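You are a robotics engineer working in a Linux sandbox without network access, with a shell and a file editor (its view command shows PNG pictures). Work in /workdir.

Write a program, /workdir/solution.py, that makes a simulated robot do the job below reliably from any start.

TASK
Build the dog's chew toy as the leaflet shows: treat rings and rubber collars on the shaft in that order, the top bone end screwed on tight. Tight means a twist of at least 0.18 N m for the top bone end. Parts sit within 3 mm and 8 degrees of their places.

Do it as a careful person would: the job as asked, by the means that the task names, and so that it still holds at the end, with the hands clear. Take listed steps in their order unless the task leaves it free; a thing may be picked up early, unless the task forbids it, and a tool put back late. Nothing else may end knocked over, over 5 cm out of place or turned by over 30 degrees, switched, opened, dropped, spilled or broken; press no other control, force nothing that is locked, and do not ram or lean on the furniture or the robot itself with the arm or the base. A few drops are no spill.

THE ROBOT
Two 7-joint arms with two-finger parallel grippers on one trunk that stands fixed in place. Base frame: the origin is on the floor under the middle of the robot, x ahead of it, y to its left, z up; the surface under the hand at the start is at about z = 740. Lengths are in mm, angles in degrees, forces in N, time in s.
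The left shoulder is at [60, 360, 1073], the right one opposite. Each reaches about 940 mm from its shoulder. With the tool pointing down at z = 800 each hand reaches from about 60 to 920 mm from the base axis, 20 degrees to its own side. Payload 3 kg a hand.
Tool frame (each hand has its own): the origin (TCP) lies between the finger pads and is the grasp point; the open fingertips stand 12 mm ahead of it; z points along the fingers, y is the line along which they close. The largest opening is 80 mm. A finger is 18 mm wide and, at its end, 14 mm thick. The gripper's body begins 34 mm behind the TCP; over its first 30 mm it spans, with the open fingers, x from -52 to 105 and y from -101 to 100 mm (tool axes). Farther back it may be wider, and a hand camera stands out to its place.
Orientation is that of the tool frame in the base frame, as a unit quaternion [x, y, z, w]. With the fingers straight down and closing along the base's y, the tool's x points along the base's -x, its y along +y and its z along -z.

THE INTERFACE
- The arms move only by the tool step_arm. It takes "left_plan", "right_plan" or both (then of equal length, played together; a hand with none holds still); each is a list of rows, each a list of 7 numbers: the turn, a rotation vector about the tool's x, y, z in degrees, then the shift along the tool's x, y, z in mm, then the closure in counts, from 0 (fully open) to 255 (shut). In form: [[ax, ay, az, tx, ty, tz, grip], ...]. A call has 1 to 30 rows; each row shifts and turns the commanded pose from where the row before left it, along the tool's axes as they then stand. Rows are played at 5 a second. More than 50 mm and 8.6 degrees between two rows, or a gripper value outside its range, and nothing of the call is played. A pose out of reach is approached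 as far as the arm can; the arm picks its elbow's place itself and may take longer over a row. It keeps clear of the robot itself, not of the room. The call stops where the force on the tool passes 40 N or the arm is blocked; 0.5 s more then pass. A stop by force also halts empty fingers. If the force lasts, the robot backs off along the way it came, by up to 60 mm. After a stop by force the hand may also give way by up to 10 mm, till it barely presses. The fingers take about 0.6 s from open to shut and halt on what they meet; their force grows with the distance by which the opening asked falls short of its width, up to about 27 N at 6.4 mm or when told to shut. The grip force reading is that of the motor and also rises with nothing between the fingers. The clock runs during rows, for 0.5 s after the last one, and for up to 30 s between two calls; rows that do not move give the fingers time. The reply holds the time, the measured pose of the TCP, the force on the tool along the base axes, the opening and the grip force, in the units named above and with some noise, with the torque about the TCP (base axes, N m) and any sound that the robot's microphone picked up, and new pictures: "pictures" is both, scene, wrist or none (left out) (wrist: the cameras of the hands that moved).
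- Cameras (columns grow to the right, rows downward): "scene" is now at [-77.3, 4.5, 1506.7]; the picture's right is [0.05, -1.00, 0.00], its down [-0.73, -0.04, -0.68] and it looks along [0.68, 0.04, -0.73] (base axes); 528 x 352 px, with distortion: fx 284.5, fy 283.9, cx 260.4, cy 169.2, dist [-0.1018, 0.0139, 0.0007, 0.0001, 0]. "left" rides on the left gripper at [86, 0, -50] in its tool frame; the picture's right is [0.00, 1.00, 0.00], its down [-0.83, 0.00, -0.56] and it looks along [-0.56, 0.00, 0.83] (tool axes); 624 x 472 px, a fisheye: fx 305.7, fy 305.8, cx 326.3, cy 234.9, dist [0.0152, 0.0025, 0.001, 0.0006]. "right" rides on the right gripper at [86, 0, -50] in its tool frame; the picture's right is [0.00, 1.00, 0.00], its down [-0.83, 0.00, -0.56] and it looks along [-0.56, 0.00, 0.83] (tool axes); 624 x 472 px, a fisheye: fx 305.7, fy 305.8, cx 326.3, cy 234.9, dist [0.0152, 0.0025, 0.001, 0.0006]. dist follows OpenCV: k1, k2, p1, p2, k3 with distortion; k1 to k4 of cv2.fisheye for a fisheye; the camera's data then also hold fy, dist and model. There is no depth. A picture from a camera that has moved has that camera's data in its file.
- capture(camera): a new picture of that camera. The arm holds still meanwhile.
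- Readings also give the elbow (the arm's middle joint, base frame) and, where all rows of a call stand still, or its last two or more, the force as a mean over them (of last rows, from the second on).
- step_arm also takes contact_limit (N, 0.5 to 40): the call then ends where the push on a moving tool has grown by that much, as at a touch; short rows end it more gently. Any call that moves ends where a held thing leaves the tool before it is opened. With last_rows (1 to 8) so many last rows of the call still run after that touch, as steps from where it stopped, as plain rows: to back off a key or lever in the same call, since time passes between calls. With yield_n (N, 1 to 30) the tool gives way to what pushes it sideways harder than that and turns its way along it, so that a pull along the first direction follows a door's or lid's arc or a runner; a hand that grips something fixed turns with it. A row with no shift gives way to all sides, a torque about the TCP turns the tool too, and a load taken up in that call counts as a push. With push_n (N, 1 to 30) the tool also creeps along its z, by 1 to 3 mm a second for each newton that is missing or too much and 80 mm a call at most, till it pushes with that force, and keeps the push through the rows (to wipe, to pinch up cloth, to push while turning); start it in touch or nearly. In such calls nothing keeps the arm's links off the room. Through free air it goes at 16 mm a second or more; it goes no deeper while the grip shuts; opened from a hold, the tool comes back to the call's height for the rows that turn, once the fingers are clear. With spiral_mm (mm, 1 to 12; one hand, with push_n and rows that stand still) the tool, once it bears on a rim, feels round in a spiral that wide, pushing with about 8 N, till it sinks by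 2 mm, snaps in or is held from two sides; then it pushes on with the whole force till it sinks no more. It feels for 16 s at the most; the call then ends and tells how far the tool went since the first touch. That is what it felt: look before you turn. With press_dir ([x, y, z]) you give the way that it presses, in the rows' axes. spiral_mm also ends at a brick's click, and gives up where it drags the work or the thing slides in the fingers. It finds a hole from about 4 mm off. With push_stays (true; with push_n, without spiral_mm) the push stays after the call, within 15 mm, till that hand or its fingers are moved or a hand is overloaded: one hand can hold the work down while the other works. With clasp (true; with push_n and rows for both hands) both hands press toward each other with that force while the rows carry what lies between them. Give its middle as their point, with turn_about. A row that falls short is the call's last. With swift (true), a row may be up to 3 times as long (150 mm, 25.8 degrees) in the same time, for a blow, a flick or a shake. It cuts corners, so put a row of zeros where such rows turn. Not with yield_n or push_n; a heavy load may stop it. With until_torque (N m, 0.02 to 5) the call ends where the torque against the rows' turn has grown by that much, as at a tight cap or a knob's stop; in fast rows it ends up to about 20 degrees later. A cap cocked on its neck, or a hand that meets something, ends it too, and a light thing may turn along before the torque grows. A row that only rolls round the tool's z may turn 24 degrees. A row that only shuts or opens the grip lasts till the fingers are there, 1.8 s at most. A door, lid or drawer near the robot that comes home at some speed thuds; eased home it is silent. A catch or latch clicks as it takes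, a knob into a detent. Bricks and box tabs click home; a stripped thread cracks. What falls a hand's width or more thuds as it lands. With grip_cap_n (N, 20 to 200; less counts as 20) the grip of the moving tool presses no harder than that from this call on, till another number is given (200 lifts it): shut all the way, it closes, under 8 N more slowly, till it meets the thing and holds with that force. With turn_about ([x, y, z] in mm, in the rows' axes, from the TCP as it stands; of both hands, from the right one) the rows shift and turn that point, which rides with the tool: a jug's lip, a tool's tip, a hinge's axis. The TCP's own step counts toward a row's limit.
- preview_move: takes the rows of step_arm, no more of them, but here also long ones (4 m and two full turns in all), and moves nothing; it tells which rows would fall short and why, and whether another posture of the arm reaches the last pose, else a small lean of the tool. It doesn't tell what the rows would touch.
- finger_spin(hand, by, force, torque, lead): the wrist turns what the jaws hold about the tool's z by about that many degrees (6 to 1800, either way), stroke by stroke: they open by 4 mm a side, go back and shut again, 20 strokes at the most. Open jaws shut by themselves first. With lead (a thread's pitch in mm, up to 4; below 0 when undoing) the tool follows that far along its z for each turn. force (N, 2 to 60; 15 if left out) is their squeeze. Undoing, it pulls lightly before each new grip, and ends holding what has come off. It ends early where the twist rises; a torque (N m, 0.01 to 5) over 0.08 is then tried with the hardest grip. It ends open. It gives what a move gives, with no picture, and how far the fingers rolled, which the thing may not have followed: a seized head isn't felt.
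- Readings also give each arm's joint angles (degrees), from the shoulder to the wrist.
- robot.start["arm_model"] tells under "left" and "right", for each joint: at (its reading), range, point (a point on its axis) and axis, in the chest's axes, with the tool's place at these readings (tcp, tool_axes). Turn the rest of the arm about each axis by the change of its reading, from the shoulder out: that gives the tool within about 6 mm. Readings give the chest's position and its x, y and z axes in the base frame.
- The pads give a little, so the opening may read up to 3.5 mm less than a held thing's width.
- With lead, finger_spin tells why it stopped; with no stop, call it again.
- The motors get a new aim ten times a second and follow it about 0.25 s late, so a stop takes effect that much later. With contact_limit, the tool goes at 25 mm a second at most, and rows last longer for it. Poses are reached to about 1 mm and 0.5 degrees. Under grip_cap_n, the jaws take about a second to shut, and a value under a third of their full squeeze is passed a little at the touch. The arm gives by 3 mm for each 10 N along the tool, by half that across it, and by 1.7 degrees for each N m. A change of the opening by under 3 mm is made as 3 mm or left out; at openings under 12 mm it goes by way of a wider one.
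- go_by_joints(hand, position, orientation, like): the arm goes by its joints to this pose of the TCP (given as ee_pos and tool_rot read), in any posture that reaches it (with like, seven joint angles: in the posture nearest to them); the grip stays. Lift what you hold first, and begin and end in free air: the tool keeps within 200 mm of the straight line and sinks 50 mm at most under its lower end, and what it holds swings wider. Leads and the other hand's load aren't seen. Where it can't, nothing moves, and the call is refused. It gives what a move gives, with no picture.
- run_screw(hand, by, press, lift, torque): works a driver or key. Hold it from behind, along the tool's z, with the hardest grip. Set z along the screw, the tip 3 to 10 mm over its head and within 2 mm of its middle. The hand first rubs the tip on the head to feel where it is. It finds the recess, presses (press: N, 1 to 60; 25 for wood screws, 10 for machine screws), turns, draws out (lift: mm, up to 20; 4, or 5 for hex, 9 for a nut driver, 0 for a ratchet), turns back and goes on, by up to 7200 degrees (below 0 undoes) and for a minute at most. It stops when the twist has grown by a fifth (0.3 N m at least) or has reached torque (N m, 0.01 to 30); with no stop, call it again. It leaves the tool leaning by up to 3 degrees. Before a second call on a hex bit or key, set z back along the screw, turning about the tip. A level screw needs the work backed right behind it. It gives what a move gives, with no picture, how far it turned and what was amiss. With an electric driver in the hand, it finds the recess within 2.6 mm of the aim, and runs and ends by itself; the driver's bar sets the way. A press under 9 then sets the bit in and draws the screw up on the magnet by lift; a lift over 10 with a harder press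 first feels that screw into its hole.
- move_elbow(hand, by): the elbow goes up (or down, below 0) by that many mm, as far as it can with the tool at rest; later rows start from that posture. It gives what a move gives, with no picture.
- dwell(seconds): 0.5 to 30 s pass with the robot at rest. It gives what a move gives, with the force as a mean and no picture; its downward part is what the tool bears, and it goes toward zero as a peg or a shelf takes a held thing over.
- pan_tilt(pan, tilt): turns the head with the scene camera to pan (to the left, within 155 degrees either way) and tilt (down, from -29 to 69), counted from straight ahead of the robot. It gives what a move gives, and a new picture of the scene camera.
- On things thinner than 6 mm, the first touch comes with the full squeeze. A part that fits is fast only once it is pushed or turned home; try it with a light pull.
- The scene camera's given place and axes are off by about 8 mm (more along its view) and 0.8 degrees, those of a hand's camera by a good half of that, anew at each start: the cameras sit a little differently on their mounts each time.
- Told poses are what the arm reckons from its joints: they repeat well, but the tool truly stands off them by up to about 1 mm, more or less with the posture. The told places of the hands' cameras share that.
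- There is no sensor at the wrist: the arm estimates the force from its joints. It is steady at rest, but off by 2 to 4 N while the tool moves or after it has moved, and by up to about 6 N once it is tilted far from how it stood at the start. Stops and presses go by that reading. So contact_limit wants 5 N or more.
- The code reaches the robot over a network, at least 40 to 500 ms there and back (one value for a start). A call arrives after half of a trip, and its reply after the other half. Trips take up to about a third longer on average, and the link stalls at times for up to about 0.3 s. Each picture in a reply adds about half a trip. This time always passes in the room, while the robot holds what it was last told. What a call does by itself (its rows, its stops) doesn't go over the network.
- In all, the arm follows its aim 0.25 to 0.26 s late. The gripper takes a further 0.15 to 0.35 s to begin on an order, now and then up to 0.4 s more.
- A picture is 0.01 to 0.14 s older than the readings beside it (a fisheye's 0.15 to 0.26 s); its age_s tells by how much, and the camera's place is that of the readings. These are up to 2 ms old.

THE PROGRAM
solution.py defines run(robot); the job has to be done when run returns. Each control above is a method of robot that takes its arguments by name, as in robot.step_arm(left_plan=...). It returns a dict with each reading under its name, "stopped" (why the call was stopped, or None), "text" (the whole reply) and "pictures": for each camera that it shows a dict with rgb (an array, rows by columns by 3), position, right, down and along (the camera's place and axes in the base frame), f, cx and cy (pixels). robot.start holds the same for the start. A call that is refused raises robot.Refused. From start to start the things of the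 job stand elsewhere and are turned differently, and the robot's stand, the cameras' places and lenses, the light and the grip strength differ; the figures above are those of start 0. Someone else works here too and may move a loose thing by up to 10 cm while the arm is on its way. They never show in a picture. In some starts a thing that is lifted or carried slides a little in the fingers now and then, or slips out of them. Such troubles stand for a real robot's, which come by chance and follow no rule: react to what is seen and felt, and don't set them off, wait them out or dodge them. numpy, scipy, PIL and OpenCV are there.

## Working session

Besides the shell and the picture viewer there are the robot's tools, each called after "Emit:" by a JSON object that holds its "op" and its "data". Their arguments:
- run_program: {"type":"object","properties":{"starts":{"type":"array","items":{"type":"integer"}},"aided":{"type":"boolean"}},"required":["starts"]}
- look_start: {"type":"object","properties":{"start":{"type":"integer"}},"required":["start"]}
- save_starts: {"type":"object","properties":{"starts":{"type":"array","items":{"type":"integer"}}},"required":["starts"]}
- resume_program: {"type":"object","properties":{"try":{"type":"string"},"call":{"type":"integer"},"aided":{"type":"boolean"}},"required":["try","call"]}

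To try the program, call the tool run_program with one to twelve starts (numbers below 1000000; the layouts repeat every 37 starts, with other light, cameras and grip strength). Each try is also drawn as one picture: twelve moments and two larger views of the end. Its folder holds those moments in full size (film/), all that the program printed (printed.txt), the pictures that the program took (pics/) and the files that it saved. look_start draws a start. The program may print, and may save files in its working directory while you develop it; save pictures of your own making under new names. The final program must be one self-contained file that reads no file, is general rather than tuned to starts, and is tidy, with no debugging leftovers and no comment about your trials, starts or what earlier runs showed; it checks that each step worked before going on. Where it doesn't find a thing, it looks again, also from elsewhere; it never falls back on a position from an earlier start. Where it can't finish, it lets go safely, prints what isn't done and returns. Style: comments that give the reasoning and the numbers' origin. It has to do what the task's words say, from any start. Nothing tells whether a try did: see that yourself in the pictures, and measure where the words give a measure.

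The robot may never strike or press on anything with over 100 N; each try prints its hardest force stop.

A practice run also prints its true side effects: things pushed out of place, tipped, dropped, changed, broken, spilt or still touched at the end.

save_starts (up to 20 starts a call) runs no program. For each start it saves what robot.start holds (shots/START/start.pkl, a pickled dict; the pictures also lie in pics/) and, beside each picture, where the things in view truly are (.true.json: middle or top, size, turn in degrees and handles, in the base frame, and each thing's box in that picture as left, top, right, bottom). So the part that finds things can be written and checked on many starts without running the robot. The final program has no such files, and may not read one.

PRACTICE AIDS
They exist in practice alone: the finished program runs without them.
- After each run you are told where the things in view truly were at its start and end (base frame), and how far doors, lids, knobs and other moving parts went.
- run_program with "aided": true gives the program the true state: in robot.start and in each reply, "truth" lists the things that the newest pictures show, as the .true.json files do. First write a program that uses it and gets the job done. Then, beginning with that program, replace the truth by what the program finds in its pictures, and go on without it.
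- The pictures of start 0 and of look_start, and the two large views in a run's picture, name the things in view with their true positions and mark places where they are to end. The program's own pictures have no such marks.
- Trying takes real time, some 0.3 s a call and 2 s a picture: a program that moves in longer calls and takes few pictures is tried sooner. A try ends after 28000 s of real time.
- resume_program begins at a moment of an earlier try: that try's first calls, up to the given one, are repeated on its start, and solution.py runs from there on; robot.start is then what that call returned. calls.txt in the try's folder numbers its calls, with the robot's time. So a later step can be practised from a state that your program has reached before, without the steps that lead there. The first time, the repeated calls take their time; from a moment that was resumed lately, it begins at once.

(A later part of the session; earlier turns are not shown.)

```bash
cd /workdir && cat src/e_plan.py; sed -n 1,300p src/f_job.py
```

```text
# ---------------------------------------------------------------- planning

@cache
def hand_points(gap):
    """Points all over the hand's surface, closer together than the shaft is thick."""
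    points = []
    for low, high in hand_boxes(gap):
        box = grid(*(np.linspace(a, b, int((b - a) / 9) + 2) for a, b in zip(low, high)))
        points.append(box[(np.isclose(box, low) | np.isclose(box, high)).any(axis=1)])
    return np.concatenate(points)


def clearance(arm, tool, gap, things, board):
    """The room left round the hand, the wrist and the forearm.

    Hands come straight down, so where the lowest pose is clear the way to it is clear too.
    """
    hand = tool.out(hand_points(gap))
    if (hand[:, 2] < np.where(margin_on(board, hand) > -3, BOARD, TABLE) + 0.5).any():
        return 0.0
    wrist = arm.wrist(tool)
    forearm = unit(arm.shoulder - wrist)
    across = unit(np.cross(tool.rot[:, 2], forearm))
    # Wrist and forearm as balls of 50 mm radius; the elbow may swing the forearm to either side.
    balls = np.array([*(tool.out([0, 0, -z]) for z in (145, 175, 210, 245)),
                      *(wrist + a * forearm + b * across for a in (0, 50, 100, 160) for b in (-70, 0, 70))])
    points = np.r_[hand, balls]
    radii = np.r_[np.zeros(len(hand)), np.full(len(balls), 50.0)]
    # The leaflet and its twin stand 20 mm or more behind the board and lean back by 22 degrees.
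    wall = BOARD_SIZE[0] / 2 + 20 + np.minimum(0.4 * (points[:, 2] - TABLE), 70)
    least = (wall - board.into(points)[:, 0] - radii).min()
    for thing in things:
        top = thing.pose.pos[2] + thing.height
        aside = np.hypot(*(points - thing.pose.pos)[:, :2].T)
        near = (points[:, 2] - radii < top + 30) & (aside - radii < 80)
        if near.any():
            room = (distance_to(thing.kind.solids, thing.pose.into(points[near])) - radii[near]).min()
            least = min(least, room - 5 * (top > BOARD + 30))       # a touch would topple the toy
    return least


@dataclass(frozen=True, eq=False)
class Grip:
    pose: Pose          # of the tool, in the thing's frame
    gap: float          # on the way in; 0 for shut fingertips pressed on top of the thing
    cost: float         # 0 for a square grip, along the thing's axis


@cache
def grips(key):
    """Ways to take hold of a kind. Leaning ones reach farther and get past the shaft."""
    kind, found = KINDS[key], []
    gap = kind.width + 14
    if key == "toy":        # lying down, by its second ring
        return [Grip(tool_pose((SEATS[2] + 4.5) * UP, yaw, 90), gap + 8, 0) for yaw in range(0, 360, 5)]
    # The fingertips, 12 mm ahead of the TCP, stay 1.5 mm over whatever is under the gripped piece.
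    floor, height, yaws, rolls = 0, 13.5, range(0, 360, 10), (0,)
    if key == "top":        # across the waist, and high enough to clear the collar under it later
        height, yaws, rolls = 18.5, (0, 180), (0, -5, 5, -10, 10)
    if key == "shaft":      # by its thread, which stands out even from the full stack
        floor = TIP - 11
    for lean in (0, 10, 16, 22, 28, 33, -10, -18, -26, -34):
        for roll in rolls:
            tilt = tool_pose([0, 0, 0], 0, lean) @ Pose(np.zeros(3), turn([roll, 0, 0]))
            tips = hand_points(gap)[hand_points(gap)[:, 2] > 0]
            z = max(height, floor + 1.5 - tilt.out(tips)[:, 2].min())
            cost = 30 * bool(lean or roll) + abs(lean) + 10 * (lean < 0)
            found += [Grip(upright(z * UP, yaw) @ tilt, gap, cost) for yaw in yaws]
    for lean in (60, 90, -60, -90) if kind.circles else ():      # for a disc that stands on edge
        found += [Grip(tool_pose(kind.solids[0][3] / 2 * UP, yaw, lean), gap, 50) for yaw in yaws]
    for lean in (0, 10, 16, 22, 28) if key != "shaft" else ():   # for dragging it
        tilt = tool_pose([0, 0, 0], 0, lean)
        press = tilt.shifted(-tilt.out([9 * bool(lean), 0, 12]))
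        found += [Grip(upright(kind.solids[0][3] * UP, yaw) @ press, 0, 55 + lean)
                  for yaw in range(0, 360, 20)]
    return found


def best_grip(arm, thing, others, board, limit=150, presses=False):
    """The cheapest clear grip within the arm's reach and under the limit, as (cost, grip), or None."""
    options = []
    for grip in grips(thing.key):
        if grip.cost < limit and (grip.gap or presses and thing.flat) and (thing, grip) not in arm.refused:
            tool = thing.pose @ grip.pose
            if tool.tilt < 36 and arm.reaches(tool):
                slope = np.degrees(np.arcsin(abs(tool.rot[2, 1])))      # of the line between the jaws
                aside = abs(wrap(tool.yaw - arm.bearing(tool.pos)))
                options.append((grip.cost + 3 * slope + 0.03 * aside, grip, tool))
    best = None
    for cost, grip, tool in sorted(options, key=lambda option: option[0]):
        if cost >= limit:
            break
        room = clearance(arm, tool, grip.gap, others, board)
        cost += 1.5 * max(0, 12 - room) + 10 * max(0, 5 - room)     # places are known to about 2 mm
        if room > 2 and cost < limit:
            limit, best = cost, (cost, grip)
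    return best


def easy_to_take(thing, takers, others, board):
    """Whether a taker can grip the thing squarely, even if it ends up 12 mm farther off."""
    for arm in takers:
        farther = thing.pose.shifted(12 * unit(thing.pose.pos - arm.shoulder) * [1, 1, 0])
        if best_grip(arm, Thing(thing.key, farther), others, board, limit=8):
            return True
    return False


def free_spots(arm, thing, grip, takers, others, board):
    """Poses on the board, best first, in which the arm can set a thing down for a taker."""
    spots = board.out(grid(range(-115, 100, 20), range(-270, 271, 20)))
    extent = 60 if thing.key == "top" else 40       # its radius, and a finger beside it
    backward = 180 * (grip.pose.rot[2, 0] > 0.05)   # a hand that leans back reaches farther turned round

    def cost(spot):
        """A short way, but away from the other parts, and more so from the toy."""
        crowding = sum(max(0, (150 if t.key == "shaft" else 90) - np.hypot(*(t.pose.pos - spot)[:2]))
                       for t in others)
        return 6 * crowding + np.linalg.norm(spot - thing.pose.pos)

    for spot in sorted(spots, key=cost):
        if any(distance_to(t.kind.solids, t.pose.into(spot + 8 * UP)) < extent for t in others):
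            continue
        for aside in (0, 30, -30, 60, -60, 90, -90):
            placed = Thing(thing.key, upright(spot, arm.bearing(spot) + aside + backward - grip.pose.yaw))
            tool = placed.pose @ grip.pose
            if (arm.reaches(tool.shifted(10 * unit(spot - arm.shoulder)))
                    and clearance(arm, tool, grip.gap, others, board) > 10):
                if easy_to_take(placed, takers, others, board):
                    yield placed.pose
                break


def slides(arm, thing, grip, others, board):
    """The thing at each place, nearest first, to which the arm can slide it in a straight line."""
    ways = circle(16)
    side = 1 if thing.pose.pos[2] > BOARD - 6 else -1       # of the board's rim, which it has to keep off
    least = min(40, side * margin_on(board, thing.pose.pos))
    for distance in range(15, 181, 15):
        still_open = []
        for way in ways:
            moved = Thing(thing.key, thing.pose.shifted(distance * way))
            tool, rim = moved.pose @ grip.pose, moved.rim(8)
            if (arm.reaches(tool) and side * margin_on(board, moved.pose.pos) > least
                    and all(distance_to(t.kind.solids, t.pose.into(rim)).min() > 6 for t in others)
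                    and clearance(arm, tool, grip.gap, others, board) > 2):
                still_open.append(way)
                yield moved
        ways = still_open


def drag_goal(arm, thing, grip, arms, others, board):
    """The nearest place to drag a thing to from which it can be gripped, squarely if possible,
    even if it ends up 10 mm off."""
    places = list(slides(arm, thing, grip, others, board))
    for limit in (8, 55):
        for moved in places:
            outcomes = [Thing(thing.key, moved.pose.shifted(off)) for off in 10 * circle(4)]
            if all(any(best_grip(a, outcome, others, board, limit) for a in arms) for outcome in outcomes):
                return moved
    return None


def station(arm, shaft, board):
    """The hand's pose over the shaft, or None if out of reach. The camera should see both lobes
    of the bone end, and the dark board behind the tip."""
    options = []
    for aside in range(-90, 91, 10):
        yaw = arm.bearing(shaft.pose.pos) + aside
        behind = upright(shaft.pose.pos, yaw).out([125, 0, 0])
        cost = (0.1 * abs(aside) + 10 * np.cos(np.radians(yaw - shaft.pose.yaw)) ** 2
                + 0.5 * np.clip(20 - margin_on(board, behind), 0, 60))
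        options.append((cost, yaw))
    for _, yaw in sorted(options):
        low = tool_pose(shaft.pose.out((TIP - 30) * UP), yaw)
        if arm.reaches(low) and arm.reaches(low.shifted(155 * UP)) and clearance(arm, low, 66, [], board) > 3:
            return low.shifted(90 * UP)
    return None


# ---------------------------------------------------------------- the job

EASY = 72               # a grip that costs more is cramped enough to move the toy out of its way
NUDGES = (0, 0, 1.3, -1.3, 2.4, -2.4)   # further goes at the tip, along the line of sight, where aim is worst
STARTING_ANGLE = 27.0   # the top is tight this far past four turns, so the two ends then line up
# Twists as read. The reading is off by up to 0.2 N m, so the least leaves the 0.18 that is asked for.
TWIST_AIM, TWIST_LEAST = 0.65, 0.42
TURN_LEAST = 7.0        # once home, the top resists with 0.03 N m or more for each further degree
HOVER = 15.0            # the toy is carried this high: clear of the board even if it slides a little
PATIENCE = 8            # setbacks in a row after which the job is given up


class Job:
    """What is known of the kit, and the steps of the work."""

    def __init__(self, robot):
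        self.link = Link(robot)
        self.arms = [Arm(self.link, name) for name in ("right", "left")]
        self.board = self.shaft = None
        self.place = None       # where the shaft stood at first
        self.loose = []
        self.count = 0          # rings and collars on their seats
        self.top = None         # the top bone end, once it is on the shaft
        self.snug = None        # its angle to the lower end when it came home
        self.twist = None       # the twist with which it was then tightened
        self.done = False

    @property
    def stack(self):
        return stack_on(self.shaft, self.count)

    @property
    def middle(self):
        """A place on the board that both arms reach from aside."""
        return np.array([self.board.pos[0] - 60, 0, BOARD])

    def other(self, arm):
        return self.arms[arm is self.arms[0]]

    def besides(self, thing, shaft=None):
        """Everything on the table but this thing."""
        shaft = shaft or self.shaft
        toy = [shaft, *stack_on(shaft, self.count)] if thing.key != "shaft" else []
        return [t for t in self.loose if t is not thing] + toy

    def takers(self, shaft=None):
        """The arms that can work over the shaft."""
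        return [arm for arm in self.arms if station(arm, shaft or self.shaft, self.board)]

    def bring(self, arm, pose):
        """Only one arm is over the board at a time."""
        self.other(arm).park()
        arm.travel(pose)

    # ------------------------------------------------------------ looking

    def survey(self, attempt):
        """Pictures of the board from three sides with each hand; later attempts stand elsewhere."""
        views = []
        dx, dy, dz = ((0, 0, 0), (-70, 60, 60), (30, -50, 30))[attempt]
        for arm in self.arms:
            arm.park()
            for x, y, yaw, lean in ((690, 110, 60, 0), (680, 270, -90, 0), (600, 200, 0, 8)):
                self.bring(arm, tool_pose([x + dx, (y + dy) * arm.side, 1005 + dz], yaw * arm.side, lean))
                views.append(arm.look(close=False))
        return views

    def locate(self, views):
        """Finds the shaft, what is on it, and the parts still lying about. True if that is all."""
        shaft = find_shaft(self.count, views, self.board, self.shaft)
        if not shaft:
            return False
        self.shaft, self.loose = shaft, []
        held = [arm.load.key for arm in self.arms if arm.load]
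        part = find_on_shaft(shaft, self.count, views)
        while self.count < len(ORDER) and part and is_seated(part, shaft, self.count):
            self.count += 1
            part = find_on_shaft(shaft, self.count, views)
        if self.count == len(ORDER):
            self.top = part
            if not (part and is_seated(part, shaft, self.count)):
                self.snug = self.twist = None
        elif part:
            self.loose.append(part)
        wanted = [*ORDER, "top"][self.count + bool(part):]
        plans = plan_views(views, BOARD + 12)
        complete = True
        for key in dict.fromkeys(wanted):
            number = wanted.count(key) - held.count(key)
            found = find_loose(key, number, views, plans, self.board, [shaft, *self.stack, *self.loose])
            if len(found) < number and key == wanted[0] != "top" and not part:
                found += filter(None, [find_cocked(key, shaft, views)])
            self.loose += found
            complete &= len(found) == number
        return complete

    def look_around(self, first):
        """Surveys the board, and from other places again while something is missing."""
        last = self.shaft
        for attempt in range(first, first + 3):
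            views = self.survey(attempt % 3)
            if self.board is None:
                self.calibrate(views)
            if self.board is not None and self.locate(views):
                return
        if self.shaft is last:
            fallen = self.top and find_fallen(views, self.board)
            if not fallen:
                raise Setback("the shaft is not to be seen standing on its board")
            print("the toy lies on its side")
            self.raise_toy(fallen)

    def calibrate(self, views):
        """Corrects the cameras' mounts so that all pictures agree on where the parts lie."""
        mounts = [arm.mount for arm in self.arms]
        for mount in mounts:
            mount.white = find_white([view for view in views if view.mount is mount])
        board = find_board(views)
        if board is None:
            return
        align_cameras(views, mounts)
        self.board = find_board(views) or board
        self.locate(views)
        things = [t for t in (self.shaft, *self.loose) if t and t.flat]
        if things:
            fit(things, views, LYING, self.loose, (4, 3, 2.5, 2.5, 2.5), mounts)

    def confirm(self, thing, view, others, slack=None):
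        """Corrects a thing's pose from close by. Returns how far its rim was off."""
        slack = slack or (LYING if thing.flat else TILTED / 3)
        seen = search(thing.key, spun(thing.key, thing.pose), around(16), [view], slack, others)
        if slack is LYING:
            correct_range(seen, view, others)
        least = FAINT if thing.pose.tilt < 50 else 0.33     # of a part on edge little shows
        if not is_there(seen, [view], others, least):
            raise Setback(f"the {thing.kind.name} is not where it was")
        off = np.linalg.norm(seen.rim(0) - thing.rim(0), axis=1).max()
        thing.pose = seen.pose
        return off

    def confirm_hold(self, arm, view):
        """Corrects the load's pose in the hand. It may have slid along the fingers, and also have
        swung between them; one picture tells that less exactly, so it counts only where it is clear."""
        key, tool = "squeezed" if arm.load.kind.squeeze else arm.load.key, view.tool
        others = self.stack if arm.load is self.shaft else []
        # A bone end's waist has play between the fingers, and its pale outline shows better than a collar's.
        yaws, least = ([0], FAINT) if arm.load.kind.circles else (sorted(range(-24, 25, 4), key=abs), 0.6)
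        poses = [arm.carried @ upright([0, 0, 0], yaw) for yaw in yaws]
        slid = search(key, poses, grid(zs=range(-3, 16)) @ tool.rot.T, [view], [0.7] * 3 + [2] * 3, others)
        angles = sorted(range(-48, 49, 6), key=abs)
        poses = [arm.carried.turned(angle * tool.rot[:, 1], tool.pos) for angle in angles]
        shifts = grid(range(-16, 17, 2), zs=range(-6, 17, 2)) @ tool.rot.T
        swung = search(key, poses, shifts, [view], [3] * 3 + [6] * 3, others)
        seen = swung if swung.quality > slid.quality + 0.08 else slid
        arm.hold_known = seen.quality > least
        if arm.hold_known:
            arm.hold = tool.inverse() @ seen.pose
        arm.load.pose = arm.carried

    def check_hold(self, arm, view):
        self.confirm_hold(arm, view)
        if not arm.square:
            raise Askew(f"the {arm.load.kind.name} has slid in the hand")

    # ------------------------------------------------------------ picking up and setting down

    def choose(self, thing, shaft, limit=150):
        """The cheapest way to get at a thing with the shaft standing so, as (cost, arm, grip), or None."""
        takers, options = self.takers(shaft), []
        for arm in self.arms if takers else ():
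            found = best_grip(arm, thing, self.besides(thing, shaft), self.board, limit, presses=True)
            if found:
                cost, grip = found
                cost += 30 * (arm not in takers and not grip.cost)      # it would have to be set down once
                cost += 0.002 * abs(thing.pose.pos[1] - arm.shoulder[1])
                options.append((cost, arm, grip))
        return min(options, key=lambda option: option[0], default=None)

    def approach(self, arm, thing, grip):
        """Goes over a thing and has two close looks at it, as someone may be moving it. False if
        the grip has to be chosen anew."""
        self.other(arm).park()
        if arm.twisted:
            arm.park()
        if not arm.can_travel(thing.pose @ grip.pose):
            arm.refused.add((thing, grip))
            return False
        arm.opening = grip.gap or 50
        others = self.besides(thing) + self.stack
        for move, above in ((arm.travel, 70), (arm.go, 30)):
            move((thing.pose @ grip.pose).shifted(above * UP))
            if self.confirm(thing, arm.look(), others) > 5:
                return False
        return True

    def take(self, arm, thing, grip):
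        """Comes down on a thing and grips it; the opening tells whether it is between the fingers."""
        tool = thing.pose @ grip.pose
        if arm.feel_to(tool.shifted(10 * UP), limit=7):
            raise Setback(f"the fingers met something on the way down to the {thing.kind.name}")
        arm.sink_to(tool)
        arm.grasp(thing.kind)
        # The jaws bring the thing to their middle, and turn a bone end square to them.
        hold = arm.pose.inverse() @ thing.pose
        middle = hold.out((thing.height - 5) * UP)
        if thing.key == "top":
            hold = hold.turned(-wrap(hold.yaw, 180) * UP, middle)
        arm.load, arm.hold, arm.hold_known = thing, hold.shifted([0, -middle[1], 0]), True
        arm.source = upright(thing.pose.pos, thing.pose.yaw)
        if not arm.holds() or arm.gap > thing.kind.width + 3:
            arm.release()
            raise Setback(f"the fingers missed the {thing.kind.name}")
        self.loose = [t for t in self.loose if t is not thing]

    def set_aside(self, arm):
        """Lays the load on the board, where an arm that reaches the shaft can take it squarely.
        Failing that, it goes back where it came from."""
        thing = arm.load
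        lean = np.degrees(np.arctan2(*-arm.hold.rot[::2, 2]))
        if abs(lean) > 35:      # no hand leans so far near the board; let go aslant, it falls flat
            arm.hold = tool_pose(17 * UP, 0, np.clip(lean, -28, 28)).inverse()
        grip = Grip(arm.hold.inverse(), thing.kind.width + 16, 0)
        self.other(arm).park()
        spots = free_spots(arm, thing, grip, self.takers() or self.arms, self.besides(thing), self.board)
        for spot in chain(islice(spots, 20), [arm.source]):
            if arm.can_travel(spot @ grip.pose):
                arm.travel((spot @ grip.pose).shifted(35 * UP))
                arm.set_down(spot.pos[2])
                thing.flat = True
                self.loose.append(thing)
                return
        raise Setback(f"there is no room to set the {thing.kind.name} down")

    def drag(self, arm, thing, grip):
        """Draws a part that no grip gets at over the board: rubber pads hold better than slate."""
        goal = drag_goal(arm, thing, grip, self.arms, self.besides(thing), self.board)
        if goal is None:
            arm.refused.add((thing, grip))
            return
        tool = thing.pose @ grip.pose
        arm.set_fingers(0)
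        arm.go(tool.shifted(8 * UP))
        arm.feel_to(tool.shifted(-2 * UP), step=1.2, limit=5)
        start = arm.pose
        arm.play(arm.path(start, start.shifted(goal.pose.pos - thing.pose.pos), 3), push_n=8,
                 press_dir=(-UP @ start.rot).tolist())
        thing.pose = thing.pose.shifted((arm.pose.pos - start.pos) * [1, 1, 0])
        arm.go(arm.pose.shifted(45 * UP))

    def tip_over(self, thing):
        """Lays a part that stands on its narrow side flat, with a push at its upper edge."""
        middle = thing.pose.out(thing.height / 2 * UP)
        edge = thing.rim(0, thing.height)[:, 2].max()
        for arm, way in product(self.arms, (1, -1)):
            over = tool_pose([*middle[:2], edge + 4], arm.bearing(middle))      # fingertips 8 mm lower
            start, end = (over.shifted(d * way * thing.pose.rot[:, 2] * [1, 1, 0]) for d in (-38, 5))
            if all(arm.reaches(pose) and clearance(arm, pose, 0, self.besides(thing), self.board) > 3
                   for pose in (start, end)):
                arm.set_fingers(0)
                self.bring(arm, start)
                arm.feel_to(end)
                return

    def carry_toy(self, arm, goal):
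        """Moves the toy slowly and low over the board, so that it stays upright if it slips."""
        lift = (HOVER + SEAT * (arm.load is self.top)) * UP
        arm.go(arm.placing(arm.carried.at_height(BOARD).pos + lift), tolerance=1.5, step=10)
        arm.go(arm.placing(goal.pos + lift, goal.yaw - self.shaft.pose.yaw), tolerance=1.5, step=10)
        self.shaft.pose = goal

    def stand_toy(self, arm, z):
        """Sets the toy down upright, however it hangs by now, with the held piece's underside at z."""
        self.confirm_hold(arm, arm.look())
        arm.set_down(z)

    def move_toy(self, thing, cost):
        """Takes the shaft by its tip to where it is not in the way of a thing that now costs this
        much to get at. False if that is no help."""
        others = [t for t in self.loose if t is not thing]
        unhindered = [best_grip(arm, thing, others, self.board, presses=True) for arm in self.arms]
        limit = max(min((found[0] for found in unhindered if found), default=cost) + 8, 45)
        if limit > cost - 8:
            return False
        for arm in sorted(self.arms, key=lambda arm: abs(arm.shoulder[1] - self.shaft.pose.pos[1])):
            found = best_grip(arm, self.shaft, self.loose, self.board)
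            places = slides(arm, self.shaft, found[1], self.loose, self.board) if found else ()
            goal = next((moved for moved in places if self.choose(thing, moved, limit)), None)
            if goal and self.approach(arm, self.shaft, found[1]):
                self.take(arm, self.shaft, found[1])
                self.carry_toy(arm, goal.pose.at_height(BOARD))
                self.stand_toy(arm, BOARD)
                return True
        return False

    def fetch(self, key):
        """Returns an arm that reaches the shaft and holds such a part squarely. A part that has to
        be taken at a lean, or by the other arm, is first put where that can be done."""
        for _ in range(12):
```

```bash
cd /workdir && sed -n 300,640p src/f_job.py
```

```text
        for _ in range(12):
            for arm in self.arms:
                if arm.load:
                    if arm.load.key == key and arm.square and arm in self.takers():
                        return arm
                    self.set_aside(arm)
            things = [t for t in self.loose if t.key == key]
            if not things:
                raise Setback(f"no {KINDS[key].name} is to be seen")
            # Of two alike, the one nearer the shaft goes first: the stack will grow beside it.
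            thing = min(things, key=lambda t: np.hypot(*(t.pose.pos - self.shaft.pose.pos)[:2]))
            cost, arm, grip = self.choose(thing, self.shaft) or (np.inf, None, None)
            if cost > EASY and self.move_toy(thing, cost):
                continue
            if not arm:
                if thing.pose.tilt > 50:
                    self.tip_over(thing)
                break
            if self.approach(arm, thing, grip):
                (self.take if grip.gap else self.drag)(arm, thing, grip)
        raise Setback(f"no hand gets at the {KINDS[key].name}")

    # ------------------------------------------------------------ rings and collars

    def over_shaft(self, arm):
        over = station(arm, self.shaft, self.board)
        if over is None:
            raise Setback("the shaft is out of reach")
        return over

    def aim(self, arm, over, nudge):
        """Looks at the load and the shaft in one picture, so that the camera's errors cancel.
        Returns the point on the tip to aim for."""
        self.bring(arm, over)
        view = arm.look()
        self.check_hold(arm, view)
        self.confirm(self.shaft, view, [*self.stack, arm.load])
        return self.shaft.pose.out(TIP * UP) + nudge * over.rot[:, 0]

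    def goes_over(self, arm, tip):
        """Lowers the load onto the shaft. False if the tip is in the way."""
        arm.sink_to(arm.placing(tip + 4 * UP))
        if arm.feel_to(arm.placing(tip - 5 * UP), step=1.5, limit=5):
            return False
        # On to its seat, or till the palm, 34 mm behind the TCP, is 5 mm from the tip.
        low = arm.placing(self.shaft.pose.out((SEATS[self.count] + 2) * UP))
        arm.feel_to(low.at_height(max(low.pos[2], tip[2] - 29)), step=3, limit=6)
        # A collar that swings in the fingers lets the hand sink by 10 mm, so the tip has to be right through.
        return arm.carried.pos[2] < tip[2] - 16

    def thread(self, arm):
        """Puts the ring or collar in the hand on the shaft."""
        name = arm.load.kind.name
        for nudge in NUDGES:
            over = self.over_shaft(arm)
            if self.goes_over(arm, self.aim(arm, over, nudge)):
                break
        else:
            raise Setback(f"the {name} does not go over the tip")
        arm.release()
        arm.go(arm.pose.at_height(over.pos[2]), step=20)
        view = arm.look()
        self.confirm(self.shaft, view, stack_on(self.shaft, self.count + 1))
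        part = find_on_shaft(self.shaft, self.count, [view])
        if not (part and is_seated(part, self.shaft, self.count)):
            raise Setback(f"the {name} is not on its seat")
        self.count += 1
        print(f"the {name} is on the shaft")

    # ------------------------------------------------------------ the top bone end

    @property
    def top_height(self):
        return self.top.pose.pos[2] - self.shaft.pose.pos[2]

    @property
    def top_angle(self):
        return self.top.pose.yaw - self.shaft.pose.yaw

    def turn_over(self, giver):
        """The hands meet level, high over the board, and the other one takes the top by its upper
        lobe from behind. Once that hand points down again, the hole is underneath."""
        taker, top = self.other(giver), giver.load
        self.bring(giver, tool_pose([600, 0, 1020], -90 * giver.side, 90))
        self.check_hold(giver, giver.look())
        tool = tool_pose(top.pose.out([28 * np.sign(top.pose.rot[2, 0]), 0, 7.5]), -90 * taker.side, 90)
        taker.opening = 62
        taker.travel(tool @ upright([0, 0, -90]))
        taker.close_in(tool)
        taker.pinch_lobe()
        taker.load, taker.hold_known, taker.source = top, True, giver.source
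        taker.hold = taker.pose.inverse() @ top.pose @ Pose(top.height * UP, turn([180, 0, 0]))
        giver.withdraw()

    def start_thread(self, arm, nudge):
        """Sets the top on the tip and turns it as far as the wrist goes."""
        # From 65 mm higher the camera sees the tip past the near lobe.
        over = tool_pose(self.over_shaft(arm).pos + 65 * UP, self.shaft.pose.yaw + STARTING_ANGLE)
        tip = self.aim(arm, arm.wound(over, -35), nudge)
        yaw_by = wrap(self.shaft.pose.yaw + STARTING_ANGLE - arm.carried.yaw, 180)
        arm.sink_to(arm.placing(tip + 4 * UP, yaw_by))
        arm.feel_to(arm.placing(tip - 4 * UP), step=1.2, limit=5)
        self.top = arm.load
        self.top.pose = arm.carried
        arm.play([arm.pose] * 3, push_n=6)
        arm.twist(arm.winding(arm.pose) + 140, push_n=6)

    def base_under_top(self, view, z):
        """The shaft under the top with its underside at z, however it is turned."""
        guess = Thing("shaft", upright([*self.top.pose.pos[:2], z], self.shaft.pose.yaw))
        return search("shaft", spun("shaft", guess.pose), around(2), [view], LYING / [4, 4, 1, 1, 1, 1],
                      [*stack_on(guess, self.count), self.top])

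    def is_fast(self, arm):
        """A light pull on the top: if its thread has taken, the toy comes up and is set down again."""
        rest, floor = arm.carried.pos[2], self.shaft.pose.pos[2]
        arm.go(arm.pose.shifted(HOVER * UP), tolerance=1.5, step=8)
        view = arm.look()
        self.confirm_hold(arm, view)
        standing, hanging = (self.base_under_top(view, z) for z in (floor, floor + arm.carried.pos[2] - rest))
        if standing.quality > max(hanging.quality, 0.5):
            self.top = None
            return False
        arm.set_down(rest)
        return True

    def see_toy(self, arm):
        """Looks at the top on the shaft from the hand just over it."""
        view = arm.look()
        self.confirm(self.top, view, self.stack, slack=[3, 3, 1, 0.5, 0.5, 8])
        shaft = self.base_under_top(view, self.shaft.pose.pos[2])
        if shaft.quality < 0.5:
            raise Setback("the lower bone end does not stand under the top")
        self.shaft = shaft

    def grip_top(self, arm=None):
        """Takes the top on the shaft by its waist, with the wrist wound back. Returns the arm."""
        arm = arm or next(iter(self.takers()), None)
        if arm is None:
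            raise Setback("the toy is out of reach")
        top, grip = self.top, grips("top")[0]
        arm.opening = 60
        for _ in range(3):
            over = arm.wound(upright(top.pose.pos, top.pose.yaw) @ grip.pose, -35).shifted(42 * UP)
            if not self.other(arm).load:
                self.other(arm).park()
            arm.travel(over)
            self.see_toy(arm)
            top.pose = upright(top.pose.pos, over.yaw + wrap(top.pose.yaw - over.yaw, 180))
            if abs(wrap(top.pose.yaw - over.yaw)) < 12:
                break
        self.take(arm, top, grip)
        return arm

    def screw_on(self):
        """Starts the thread. Then stroke by stroke, pressing lightly, till the top is home and
        takes the shaft along."""
        arm = self.grip_top() if self.top else self.fetch("top")
        if not self.top and shows_hole(Thing("top", arm.carried), arm.look()):
            print("the top lies upside down")
            return self.turn_over(arm)
        nudges = list(NUDGES)
        while not (self.top and self.is_fast(arm)):
            if not nudges:
                raise Setback("the top's thread does not take")
            self.start_thread(arm, nudges.pop(0))
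        self.grip_top(arm)
        for _ in range(16):
            # Half a turn of the lower end would not show, so the last strokes are shorter.
            near, yaw = self.top_height < SEAT + 2.5, self.shaft.pose.yaw
            arm.twist(min(130 if near else 180, arm.winding(arm.pose) + 145), push_n=6)
            self.top.pose = arm.carried
            arm.release()
            self.grip_top(arm)
            if abs(wrap(self.shaft.pose.yaw - yaw, 180)) > 15 and self.top_height < SEAT + 2:
                self.snug = self.top_angle
                return
        raise Setback("the top does not come home")

    def tighten(self):
        """The board's friction holds less than the twist asked for, and no hand fits on the lower
        end while it stands. So the toy is raised, and the other hand pinches a lobe from aside."""
        arm = next((arm for arm in self.arms if arm.load), None) or self.grip_top()
        helper = self.other(arm)
        spot = upright(self.middle, -90 * helper.side)
        hand = tool_pose(spot.pos, arm.pose.yaw + spot.yaw - self.shaft.pose.yaw)
        self.carry_toy(arm, upright(spot.pos, spot.yaw + arm.wound(hand, -60).yaw - hand.yaw))

        # Leaning by 60 degrees the helper's palm clears the rings. Over a top that stands crosswise the
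        # other palm reaches out to its wrist, which then has to be lower. Its camera hangs lowest of all.
        pinch = tool_pose([-28, 0, 13], 0, 60 if -20 < wrap(self.snug, 180) < 60 else 66)
        lift = 4 - pinch.out(hand_points(62))[:, 2].min()
        raised = spot.shifted(lift * UP)
        helper.opening = 62
        helper.travel(raised @ pinch @ upright([0, 0, -70]))
        arm.go(arm.placing(raised.out(SEAT * UP)), step=15)
        views = [helper.look(), arm.look()]
        self.check_hold(arm, views[1])
        if arm.hold.tilt > 4 or self.top_height < SEAT + lift - 4:
            raise Askew("the toy has slid in the hand")
        # Till it is tight, the lower end may turn under the top.
        guess = Thing("shaft", upright(self.top.pose.pos - SEAT * UP, raised.yaw))
        shaft = search("shaft", spun("shaft", guess.pose), around(4), views, [2, 2, 1, 1, 1, 8],
                       [*stack_on(guess, self.count), self.top])
        if shaft.quality < 0.5 or abs(wrap(shaft.pose.yaw - raised.yaw)) > 25:
            raise Setback("the toy does not hang where it should")
        helper.close_in(shaft.pose @ pinch)
        idle = helper.moment_about(shaft.pose.pos)
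        helper.pinch_lobe()

        # Some 30 degrees only take up the play in the two grips. Both hands feel the twist, each
        # with an error of its own; that of the leaning one has an offset as well.
        twists = [0.0, 0.0]
        while len(twists) < 22 and np.mean(twists[-2:]) < TWIST_AIM:
            arm.twist(3)
            twists.append((arm.moment_about(shaft.pose.pos) + idle - helper.moment_about(shaft.pose.pos)) / 2)
        self.twist = np.mean(sorted(twists)[-3:])
        helper.withdraw()
        self.put_back(arm)

    def put_back(self, arm):
        """Stands the toy where the shaft stood at first, and sees that it stays so."""
        arm.go(arm.placing(self.shaft.pose.out((SEAT + HOVER) * UP)), tolerance=1.5, step=15)
        self.other(arm).park()
        hand = tool_pose(self.place.pos, arm.pose.yaw + self.place.yaw - self.shaft.pose.yaw)
        yaw_by = arm.wound(hand, np.clip(arm.winding(arm.pose) - 90, -140, -40)).yaw - hand.yaw
        if arm.reaches(tool_pose(self.place.out((SEAT + 65) * UP), hand.yaw + yaw_by)):
            self.carry_toy(arm, upright(self.place.pos, self.place.yaw + yaw_by))
        self.stand_toy(arm, BOARD + SEAT)
        self.see_toy(arm)

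    def raise_toy(self, toy):
        """One hand takes the fallen toy by a ring and holds it upright, which leaves that hand's
        camera hanging 54 mm under the toy. So the other hand takes it by its top and stands it down."""
        options = [(*found, arm) for arm in self.arms if (found := best_grip(arm, toy, [], self.board))]
        if not options:
            raise Setback("no hand gets at the fallen toy")
        _, grip, giver = min(options, key=lambda option: option[0])
        taker, lying = self.other(giver), toy.pose @ grip.pose
        giver.opening = grip.gap
        self.bring(giver, lying.shifted(45 * UP))
        self.take(giver, toy, grip)
        try:
            giver.travel(tool_pose(self.middle + (70 + grip.pose.pos[2]) * UP, -90 * giver.side, 90))
            self.confirm_hold(giver, giver.look())
            giver.go(giver.placing(giver.carried.pos), step=10)
            self.shaft = Thing("shaft", upright(giver.carried.pos, giver.carried.yaw))
            self.top.pose = upright(giver.carried.out(SEAT * UP))
            self.grip_top(taker)
        except Setback:
            if giver.load:
                self.bring(giver, lying.shifted(3 * UP))
                giver.release()
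            raise
        self.shaft.pose = self.shaft.pose.at_height(BOARD)
        giver.withdraw(170)     # from under the other hand's palm
        self.put_back(taker)

    def inspect(self):
        """Tight is what both the twist that was felt and the turn that is seen say."""
        turned = wrap(self.snug - self.top_angle - 60, 180) + 60
        print(f"the top has gone {turned:.0f} degrees past snug, under {self.twist:.2f} N m")
        tight = self.twist > TWIST_LEAST and turned > TURN_LEAST
        self.done = tight and is_seated(self.top, self.shaft, self.count)
        if not self.done:
            self.twist = None
            self.arms.reverse()     # the hands change roles
            if turned > 35:     # it still ran freely
                self.snug = None

    # ------------------------------------------------------------ all of it

    def stand_back(self):
        """After a setback: the pinching hand withdraws, and a hand that has the toy stands it down."""
        for arm in self.arms:
            if arm.pose.tilt > 50 and (not arm.load or self.other(arm).load):
                arm.withdraw()
        for arm in self.arms:
            if arm.load and arm.load is self.shaft:
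                self.stand_toy(arm, BOARD)
            elif arm.load and arm.load is self.top:
                self.stand_toy(arm, min(arm.carried.pos[2], self.shaft.pose.pos[2] + SEAT))

    def step(self):
        """The next thing to do, by what is known to be done."""
        if self.count < len(ORDER):
            self.thread(self.fetch(ORDER[self.count]))
        elif self.snug is None:
            self.screw_on()
        elif self.twist is None:
            self.tighten()
        else:
            self.inspect()

    def build(self):
        """Step by step; after a setback everything is looked for anew."""
        setback, misses, farthest = Setback(), 0, 0
        while not self.done and misses < PATIENCE:
            try:
                if setback:
                    self.stand_back()
                    if not isinstance(setback, Askew):
                        self.look_around(misses)
                    self.place = self.place or self.shaft.pose.at_height(BOARD)
                setback = None
                self.step()
            except (Setback, self.link.robot.Refused) as error:
                print(error)
                setback = error
            progress = self.count + (self.snug is not None) + (self.twist is not None)
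            misses, farthest = (0, progress) if progress > farthest else (misses + 1, farthest)

    def leave(self):
        """Puts down whatever is still held and takes the hands away."""
        for arm in self.arms:
            for action in (self.stand_back, lambda: arm.load and self.set_aside(arm), arm.park):
                try:
                    action()
                except (Setback, self.link.robot.Refused) as setback:
                    print(setback)

    def report(self):
        if self.done:
            return "done: the chew toy is built and its top is tight"
        left = [f"put the {KINDS[key].name} on" for key in ORDER[self.count:]]
        left += ["stand the toy upright" if self.twist else "screw the top bone end on tight"]
        return "not done: " + ", ".join(left)


def run(robot):
    job = Job(robot)
    job.build()
    job.leave()
    print(job.report())
```

```bash
cd /workdir && sed -n 515,550p runs/040_start539/log.txt | cut -c1-240; sed -n 586,625p runs/040_start539/log.txt | cut -c1-240; ls runs/040_start539 runs/040_start539/film; grep -n "^ *32[1-4]\b" runs/040_start539/calls.txt | cut -c1-600; cat src/z_dbg.py
```

```text
 431.1 c278      -> 0.21 shaft@[638.7 -56.  752. ] y92.4 t0.0  nearer0.0 
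 431.1 c278    search red@[638.8 -55.6 858.7] y92.4 t0.0 [v42] 0.77
 431.1 c278  screw_on
 431.1 c278    fetch top
 431.1 c278      approach right top@[642.7  41.6 752. ] y163.1 t0.0 grip(c55 gap0 [ 0.  0. 38.] y-120.0 t0.0)
 431.1 c279        right.travel [642.7  41.6 860. ] y43.1 t0.0
 435.1 c281          ->  q[22, 43, 15, 88, -13, 51, -1] sw-12 
 435.1 c282        confirm top@[642.7  41.6 752. ] y163.1 t0.0 v43 [17]
 435.1 c282          search top@[642.3  40.6 752. ] y163.2 t0.0 [v43] 0.96
 435.1 c282          -> 1.27 top@[642.3  40.6 752. ] y163.2 t0.0  nearer0.0 
 436.8 c284        confirm top@[642.3  40.6 752. ] y163.2 t0.0 v44 [17]
 436.8 c284          search top@[642.6  41.  752. ] y163.2 t0.0 [v44] 0.96
 436.8 c284          -> 0.53 top@[642.6  41.  752. ] y163.2 t0.0  nearer0.0 
 436.8 c284        -> True  
 436.8 c284      drag right top@[642.6  41.  752. ] y163.2 t0.0 grip(c55 gap0 [ 0.  0. 38.] y-120.0 t0.0)
 436.8 c284        right.set_fingers 0
 439.6 c285          ->  [642.1  40.7 820.2] y43.2 t0.0 F[0.0, -1.2, -1.6] M[0.19, 0.11, 0.15] gap0.0 gf30.5 q[23, 47, 14, 88, -14, 47, -1] sw-12 w-36 
 440.8 c286        right.feel_to [642.6  41.  788. ] y43.2 t0.0 step=1.20 limit=5
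 440.8 c287          STOP stopped in row 10 (right hand): the force on the tool changed by as much as was asked; the commanded pose now lies on the row's line, as far along as the tool got
 443.3 c287          -> True [642.9  41.2 790.1] y43.2 t0.0 F[0.0, 0.4, 1.1] M[-0.2, 0.01, 0.28] gap0.0 gf30.1 q[24, 50, 13, 86, -15, 45, 0] sw-12 w-36 
 450.3 c290      approach left top@[665.1  96.7 752. ] y163.2 t0.0 grip(c0 gap48.0 [ 0.   0.  18.5] y180.0 t0.0)
 450.3 c290        right.travel [ 420. -500. 1030.] y-0.0 t0.0
 456.9 c293          ->  q[-10, -26, -10, 151, -6, 54, -16] sw-5 
 456.9 c294        left.travel [665.1  96.7 840.5] y-16.8 t0.0
 461.8 c296          ->  q[20, 37, 4, 101, -4, 42, 9] sw-3 
 461.8 c297        confirm top@[665.1  96.7 752. ] y163.2 t0.0 v45 [17]
 461.8 c297          search top@[658.1  79.7 752. ] y-174.7 t0.0 [v45] 0.42
 461.8 c297          !! the top bone end is not where it was
 461.8 c297        !! the top bone end is not where it was
 461.8 c297      !! the top bone end is not where it was
 461.8 c297    !! the top bone end is not where it was
 461.8 c297  stand_back
 461.8 c297  look_around 1
 461.8 c297    survey 1
 461.8 c297      left.travel [ 420.  500. 1030.] y-0.0 t0.0
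 467.6 c299        ->  q[-4, -26, -17, 151, -9, 55, -14] sw-8 
 512.0 c320          ->  [656.3  68.3 820.2] y44.0 t0.3 F[-2.5, -0.5, 0.0] M[-0.1, -0.19, 0.31] gap0.0 gf30.2 q[19, 54, 23, 78, -23, 53, 3] sw-21 w-37 
 513.0 c321        right.feel_to [656.9  68.8 788. ] y43.9 t0.0 step=1.20 limit=5
 515.4 c322          -> False [657.4  68.6 789.8] y44.0 t0.3 F[-0.9, -1.4, 3.6] M[0.23, -0.01, 0.27] gap0.0 gf30.1 q[20, 57, 22, 76, -24, 51, 3] sw-21 w-37 
 515.4 c323        STOP stopped in row 10 (right hand): the force on the tool passed its limit at 40 N (the readings are from after the stop); the commanded pose is now the measured one
 519.1 c324      approach left top@[671.5  84.6 752. ] y163.9 t0.0 grip(c0 gap48.0 [ 0.   0.  18.5] y180.0 t0.0)
 519.1 c324        right.travel [ 420. -500. 1030.] y-0.0 t0.0
 524.7 c326          ->  q[-23, -26, 2, 151, 0, 55, -22] sw1 
 524.7 c327        left.travel [671.5  84.6 840.5] y-16.1 t0.0
 529.8 c329          ->  q[12, 39, 14, 98, -12, 44, 16] sw-10 
 529.8 c330        confirm top@[671.5  84.6 752. ] y163.9 t0.0 v54 [17]
 529.8 c330          search top@[670.9  82.6 752. ] y163.2 t0.0 [v54] 0.95
 529.8 c330          -> 2.63 top@[670.9  82.6 752. ] y163.2 t0.0  nearer0.0 
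 531.5 c332        confirm top@[670.9  82.6 752. ] y163.2 t0.0 v55 [17]
 531.5 c332          search top@[671.1  82.6 752. ] y163.2 t0.0 [v55] 0.85
 531.5 c332          -> 0.14 top@[670.8  82.7 752. ] y163.2 t0.0  nearer0.7 
 531.5 c332        -> True  
 531.5 c332      take left top@[670.8  82.7 752. ] y163.2 t0.0 grip(c0 gap48.0 [ 0.   0.  18.5] y180.0 t0.0)
 531.5 c332        left.feel_to [670.8  82.7 780.5] y-16.8 t0.0 limit=7
 533.8 c333          -> False [670.9  82.7 780.8] y-17.0 t0.1 F[0.0, -1.2, -1.7] M[0.3, 0.04, 0.1] gap48.0 gf0.1 q[13, 46, 12, 97, -14, 39, 16] sw-10 w52 
 533.8 c333        left.sink_to [670.8  82.7 770.5] y-16.8 t0.0
 537.8 c337          ->  [669.9  82.9 770.6] y-17.1 t0.4 F[0.4, -0.5, -1.3] M[0.08, 0.21, 0.09] gap48.0 gf0.0 q[14, 47, 12, 96, -14, 38, 16] sw-11 w52 
 537.8 c337        left.set_fingers 0.00
 540.2 c338          ->  [670.3  82.9 770.6] y-17.1 t0.4 F[-0.1, -0.4, -2.3] M[0.13, 0.16, 0.04] gap33.2 gf39.6 q[14, 47, 12, 96, -14, 39, 16] sw-11 w52 
 540.2 c338        ->  [670.3  82.9 770.6] y-17.1 t0.4 F[-0.1, -0.4, -2.3] M[0.13, 0.16, 0.04] gap33.2 gf39.6 q[14, 47, 12, 96, -14, 39, 16] sw-11 w52 
 540.2 c338      -> left  
 540.2 c339    start_thread left 0
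 540.2 c339      aim left [ 638.7  -56.3 1011. ] y-59.8 t0.0 0
 540.2 c339        left.travel [ 638.7  -56.3 1011. ] y-59.8 t0.0
 545.4 c341          ->  q[18, 35, 24, 81, -15, 68, -16] sw-15 
 545.4 c342        check_hold left v57
 545.4 c342          confirm_hold left v57
 545.4 c342            search top@[640.4 -56.2 992.7] y120.6 t0.9 [v57] 0.96
 545.4 c342            search top@[640.4 -56.2 992.7] y120.7 t1.0 [v57] 0.96
 545.4 c342            ->  [-1.   0.8 18.2] y179.5 t0.8  
 545.4 c342        confirm shaft@[638.7 -56.3 752. ] y93.2 t0.0 v57 [9]
 545.4 c342          search shaft@[639.7 -55.2 752. ] y92.6 t0.0 [v57] 0.93
 545.4 c342          -> 1.86 shaft@[639.7 -55.2 752. ] y92.6 t0.0  nearer0.7 
 545.4 c342        -> [639.7 -55.2 886. ]  
 545.4 c342      left.sink_to [638.7 -54.9 908.2] y-60.8 t0.8
 551.4 c346        ->  [639.  -55.4 907.6] y-60.8 t0.7 F[-0.5, 0.6, -1.9] M[0.07, 0.08, 0.07] gap33.2 gf39.1 q[17, 42, 24, 85, -19, 58, -15] sw-18 w20 
runs/040_start539:
calls.txt
film
film.png
log.txt
pics
printed.txt
solution.py
v001.pkl
v001.png
v002.pkl
v002.png
v003.pkl
v003.png
v004.pkl
v004.png
v005.pkl
v005.png
v006.pkl
v006.png
v007.pkl
v007.png
v008.pkl
v008.png
v009.pkl
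v009.png
v010.pkl
v010.png
v011.pkl
v011.png
v012.pkl
v012.png
v013.pkl
v013.png
v014.pkl
v014.png
v015.pkl
v015.png
v016.pkl
v016.png
v017.pkl
v017.png
v018.pkl
v018.png
v019.pkl
v019.png
v020.pkl
v020.png
v021.pkl
v021.png
v022.pkl
v022.png
v023.pkl
v023.png
v024.pkl
v024.png
v025.pkl
v025.png
v026.pkl
v026.png
v027.pkl
v027.png
v028.pkl
v028.png
v029.pkl
v029.png
v030.pkl
v030.png
v031.pkl
v031.png
v032.pkl
v032.png
v033.pkl
v033.png
v034.pkl
v034.png
v035.pkl
v035.png
v036.pkl
v036.png
v037.pkl
v037.png
v038.pkl
v038.png
v039.pkl
v039.png
v040.pkl
v040.png
v041.pkl
v041.png
v042.pkl
v042.png
v043.pkl
v043.png
v044.pkl
v044.png
v045.pkl
v045.png
v046.pkl
v046.png
v047.pkl
v047.png
v048.pkl
v048.png
v049.pkl
v049.png
v050.pkl
v050.png
v051.pkl
v051.png
v052.pkl
v052.png
v053.pkl
v053.png
v054.pkl
v054.png
v055.pkl
v055.png
v056.pkl
v056.png
v057.pkl
v057.png
v058.pkl
v058.png
v059.pkl
v059.png
v060.pkl
v060.png
v061.pkl
v061.png
v062.pkl
v062.png
v063.pkl
v063.png
v064.pkl
v064.png
v065.pkl
v065.png
v066.pkl
v066.png
v067.pkl
v067.png
v068.pkl
v068.png
v069.pkl
v069.png
v070.pkl
v070.png
v071.pkl
v071.png
v072.pkl
v072.png
v073.pkl
v073.png
v074.pkl
v074.png
v075.pkl
v075.png
v076.pkl
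v076.png
v077.pkl
v077.png
v078.pkl
v078.png

runs/040_start539/film:
00_0s.png
01_60s.png
02_82s.png
03_118s.png
04_167s.png
05_239s.png
06_297s.png
07_409s.png
08_565s.png
09_734s.png
10_815s.png
11_930s.png
321:321 513.0 s step_arm
322:322 515.4 s step_arm
323:323 517.9 s step_arm
324:324 519.1 s step_arm


# ================================================================ DEV ONLY
import sys as _sys, resource as _res, pickle as _pickle, functools as _ft, time as _time, traceback as _tb
np.set_printoptions(precision=1, suppress=True, linewidth=200)
_NAMES={'bone shaft':'shaft','top bone end':'top','rawhide ring':'rawhide','sweet potato ring':'potato',**{c+' rubber collar':c for c in('blue','green','purple','red')}}
_S={'depth':0,'job':None,'truth':None,'n':0,'calls':0}
_LOG=open('log.txt','w',buffering=1)
def _log(*a):
    j=_S['job']; t=j.link.readings['clock'] if j and hasattr(j,'link') else 0
    print(f"{t:6.1f} c{_S['calls']:<4d}"+'  '*_S['depth'],*a,file=_LOG)
def _fmt(x):
    if isinstance(x,Arm): return x.name
    if isinstance(x,Thing): return f'{x.key}@{_fmt(x.pose)}'
    if isinstance(x,Pose): return f'{x.pos} y{x.yaw:.1f} t{x.tilt:.1f}'
    if isinstance(x,Grip): return f'grip(c{x.cost} gap{x.gap} {_fmt(x.pose)})'
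    if isinstance(x,View): return f'v{x.n}'
    if isinstance(x,(list,tuple)): return '['+', '.join(map(_fmt,x))+']' if len(x)<4 else f'[{len(x)}]'
    if isinstance(x,float): return f'{x:.2f}'
    return str(x)
def _true(thing):
    T=[t for t in _S['truth'] or [] if _NAMES.get(t['name'])==thing.key]
    if not T: return ''
    c=thing.pose.out(thing.height/2*UP); t=min(T,key=lambda t:np.linalg.norm(c-t['centre']))
    return f"err{c-t['centre']}"+(f" yaw{wrap(thing.pose.yaw-t['yaw'],180):.1f}" if thing.key in('top','shaft') else '')+(f" truetilt{t['tilt']}" if t['tilt'] else '')
def _wrap(cls,name,after=None):
    f=getattr(cls,name)
    @_ft.wraps(f)
    def g(self,*a,**k):
        if cls is Job: _S['job']=self
        _log((self.name+'.' if cls is Arm else '')+name,*map(_fmt,a),*(f'{q}={_fmt(v)}' for q,v in k.items()))
        _S['depth']+=1; t0=_time.process_time()
        try:
            r=f(self,*a,**k)
            if r is not None or after: _log('->',_fmt(r) if r is not None else '',after(self,*a) if after else '',f'cpu{_time.process_time()-t0:.0f}' if _time.process_time()-t0>2 else '')
            return r
        except Setback as e:
            _log('!!',e); raise
        finally: _S['depth']-=1
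    setattr(cls,name,g)
def _swivel(arm):
    a=unit(arm.wrist(arm.pose)-arm.shoulder); e=np.array(arm.reading('elbow'))-arm.shoulder; e=e-a*(e@a); u=unit(UP-a*a[2])
    return np.degrees(np.arctan2(np.cross(u,e)@a,u@e))*arm.side
def _state(arm): return f"{_fmt(arm.pose)} F{arm.reading('contact_force')} M{arm.reading('moment')} gap{arm.gap} gf{arm.reading('grip_force')} q{[round(q) for q in arm.reading('joint angles')]} sw{_swivel(arm):.0f} w{arm.winding(arm.pose):.0f}"
_after={'locate':lambda j,*a:f'count {j.count} '+''.join(f'\n{"":20}{_fmt(t)} q{t.quality:.2f} {_true(t)}' for t in [j.shaft,j.top,*j.loose] if t),
        'calibrate':lambda j,*a:_fmt(j.board)+''.join(f' {m.name} {m.mount.shift} {m.mount.twist.round(2).tolist()} {m.mount.white.round(2).tolist() if m.mount.white is not None else None}' for m in j.arms),
        'confirm':lambda j,t,v,*a:_fmt(t)+' '+_true(t)+f' nearer{v.mount.nearer:.1f}',
        'confirm_hold':lambda j,arm,*a:_fmt(arm.hold)+' '+_true(arm.load),
        'see_toy':lambda j,*a:_fmt(j.shaft)+' '+_true(j.shaft)+' top '+_fmt(j.top)+' '+_true(j.top)+f' rel {wrap(j.top.pose.yaw-j.shaft.pose.yaw,180):.0f}',
        'take':lambda j,arm,*a:_state(arm)}
for _n,_f in list(vars(Job).items()):
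    if callable(_f) and _n not in('__init__','other','besides','takers','bring','choose','build','step','over_shaft','report'): _wrap(Job,_n,_after.get(_n))
for _n in ('feel_to','sink_to','set_fingers','twist','set_down','close_in','pinch_lobe','withdraw'): _wrap(Arm,_n,lambda a,*x:_state(a))
for _n in ('travel',): _wrap(Arm,_n,lambda a,*x:f"q{[round(q) for q in a.reading('joint angles')]} sw{_swivel(a):.0f}")
_twist=Arm.twist
def _tw(self,d,**k):
    j=_S['job']; h=j.other(self)
    def mz(): return h.reading('moment')[2]+np.cross(h.pose.pos-self.carried.pos,h.reading('contact_force'))[2]/1000
    before=mz(); _twist(self,d,**k)
    if d==3: _log(f"HELPER {before:.2f} {mz():.2f} own {self.reading('moment')[2]:.2f} F{h.reading('contact_force')} M{h.reading('moment')}")
Arm.twist=_tw
_search=search
def search(key,poses,shifts,views,*a,**k):
    t=_search(key,poses,shifts,views,*a,**k)
    if len(views)<3: _log('search',_fmt(t),_fmt(views),round(t.quality,2))
    return t
_View_init=View.__init__
def _vi(self,picture,tool,gap,mount,close):
    _View_init(self,picture,tool,gap,mount,close); self.n=_S['n']=_S['n']+1
    cv2.imwrite(f'v{self.n:03d}.png',np.asarray(picture['rgb'])[...,::-1])
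    _pickle.dump(dict(pic={k:v for k,v in picture.items() if k!='rgb'},tool=(tool.pos,tool.rot),gap=gap,close=close,mount=vars(mount),truth=_S['truth'],arm=_S.get('cam')),open(f'v{self.n:03d}.pkl','wb'))
View.__init__=_vi
class _Robot:
    def __init__(s,r): s._r=r; s.start=r.start; s.Refused=r.Refused; _S['truth']=r.start.get('truth')
    def __getattr__(s,n):
        f=getattr(s._r,n)
        def g(**k):
            r=f(**k); _S['calls']+=1
            if n=='go_by_joints': _log('JOINTS',k['hand'],r[k['hand']+'_joint angles'])
            if n=='capture': _S['truth']=r.get('truth'); _S['cam']=k['camera']
            if r.get('stopped'): _log('STOP',r['stopped'][:200])
            for l in r['text'].split('\n'):
                if l.startswith(('sound','heard')) or 'thud' in l or 'click' in l or 'crack' in l: _log('TEXT',l[:200])
            return r
        return g
_run=run
class _Stop(Exception): pass
def run(robot):
    try: _run(_Robot(robot))
    except _Stop: print('dev stop')
    except Exception: _log(_tb.format_exc()); raise
    _log('END cpu',_time.process_time(),'MB',_res.getrusage(0).ru_maxrss//1024)
_STOP_AT=None
if _STOP_AT:
    def _stop(self,*a): raise _Stop()
    setattr(Job,_STOP_AT,_stop)
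```

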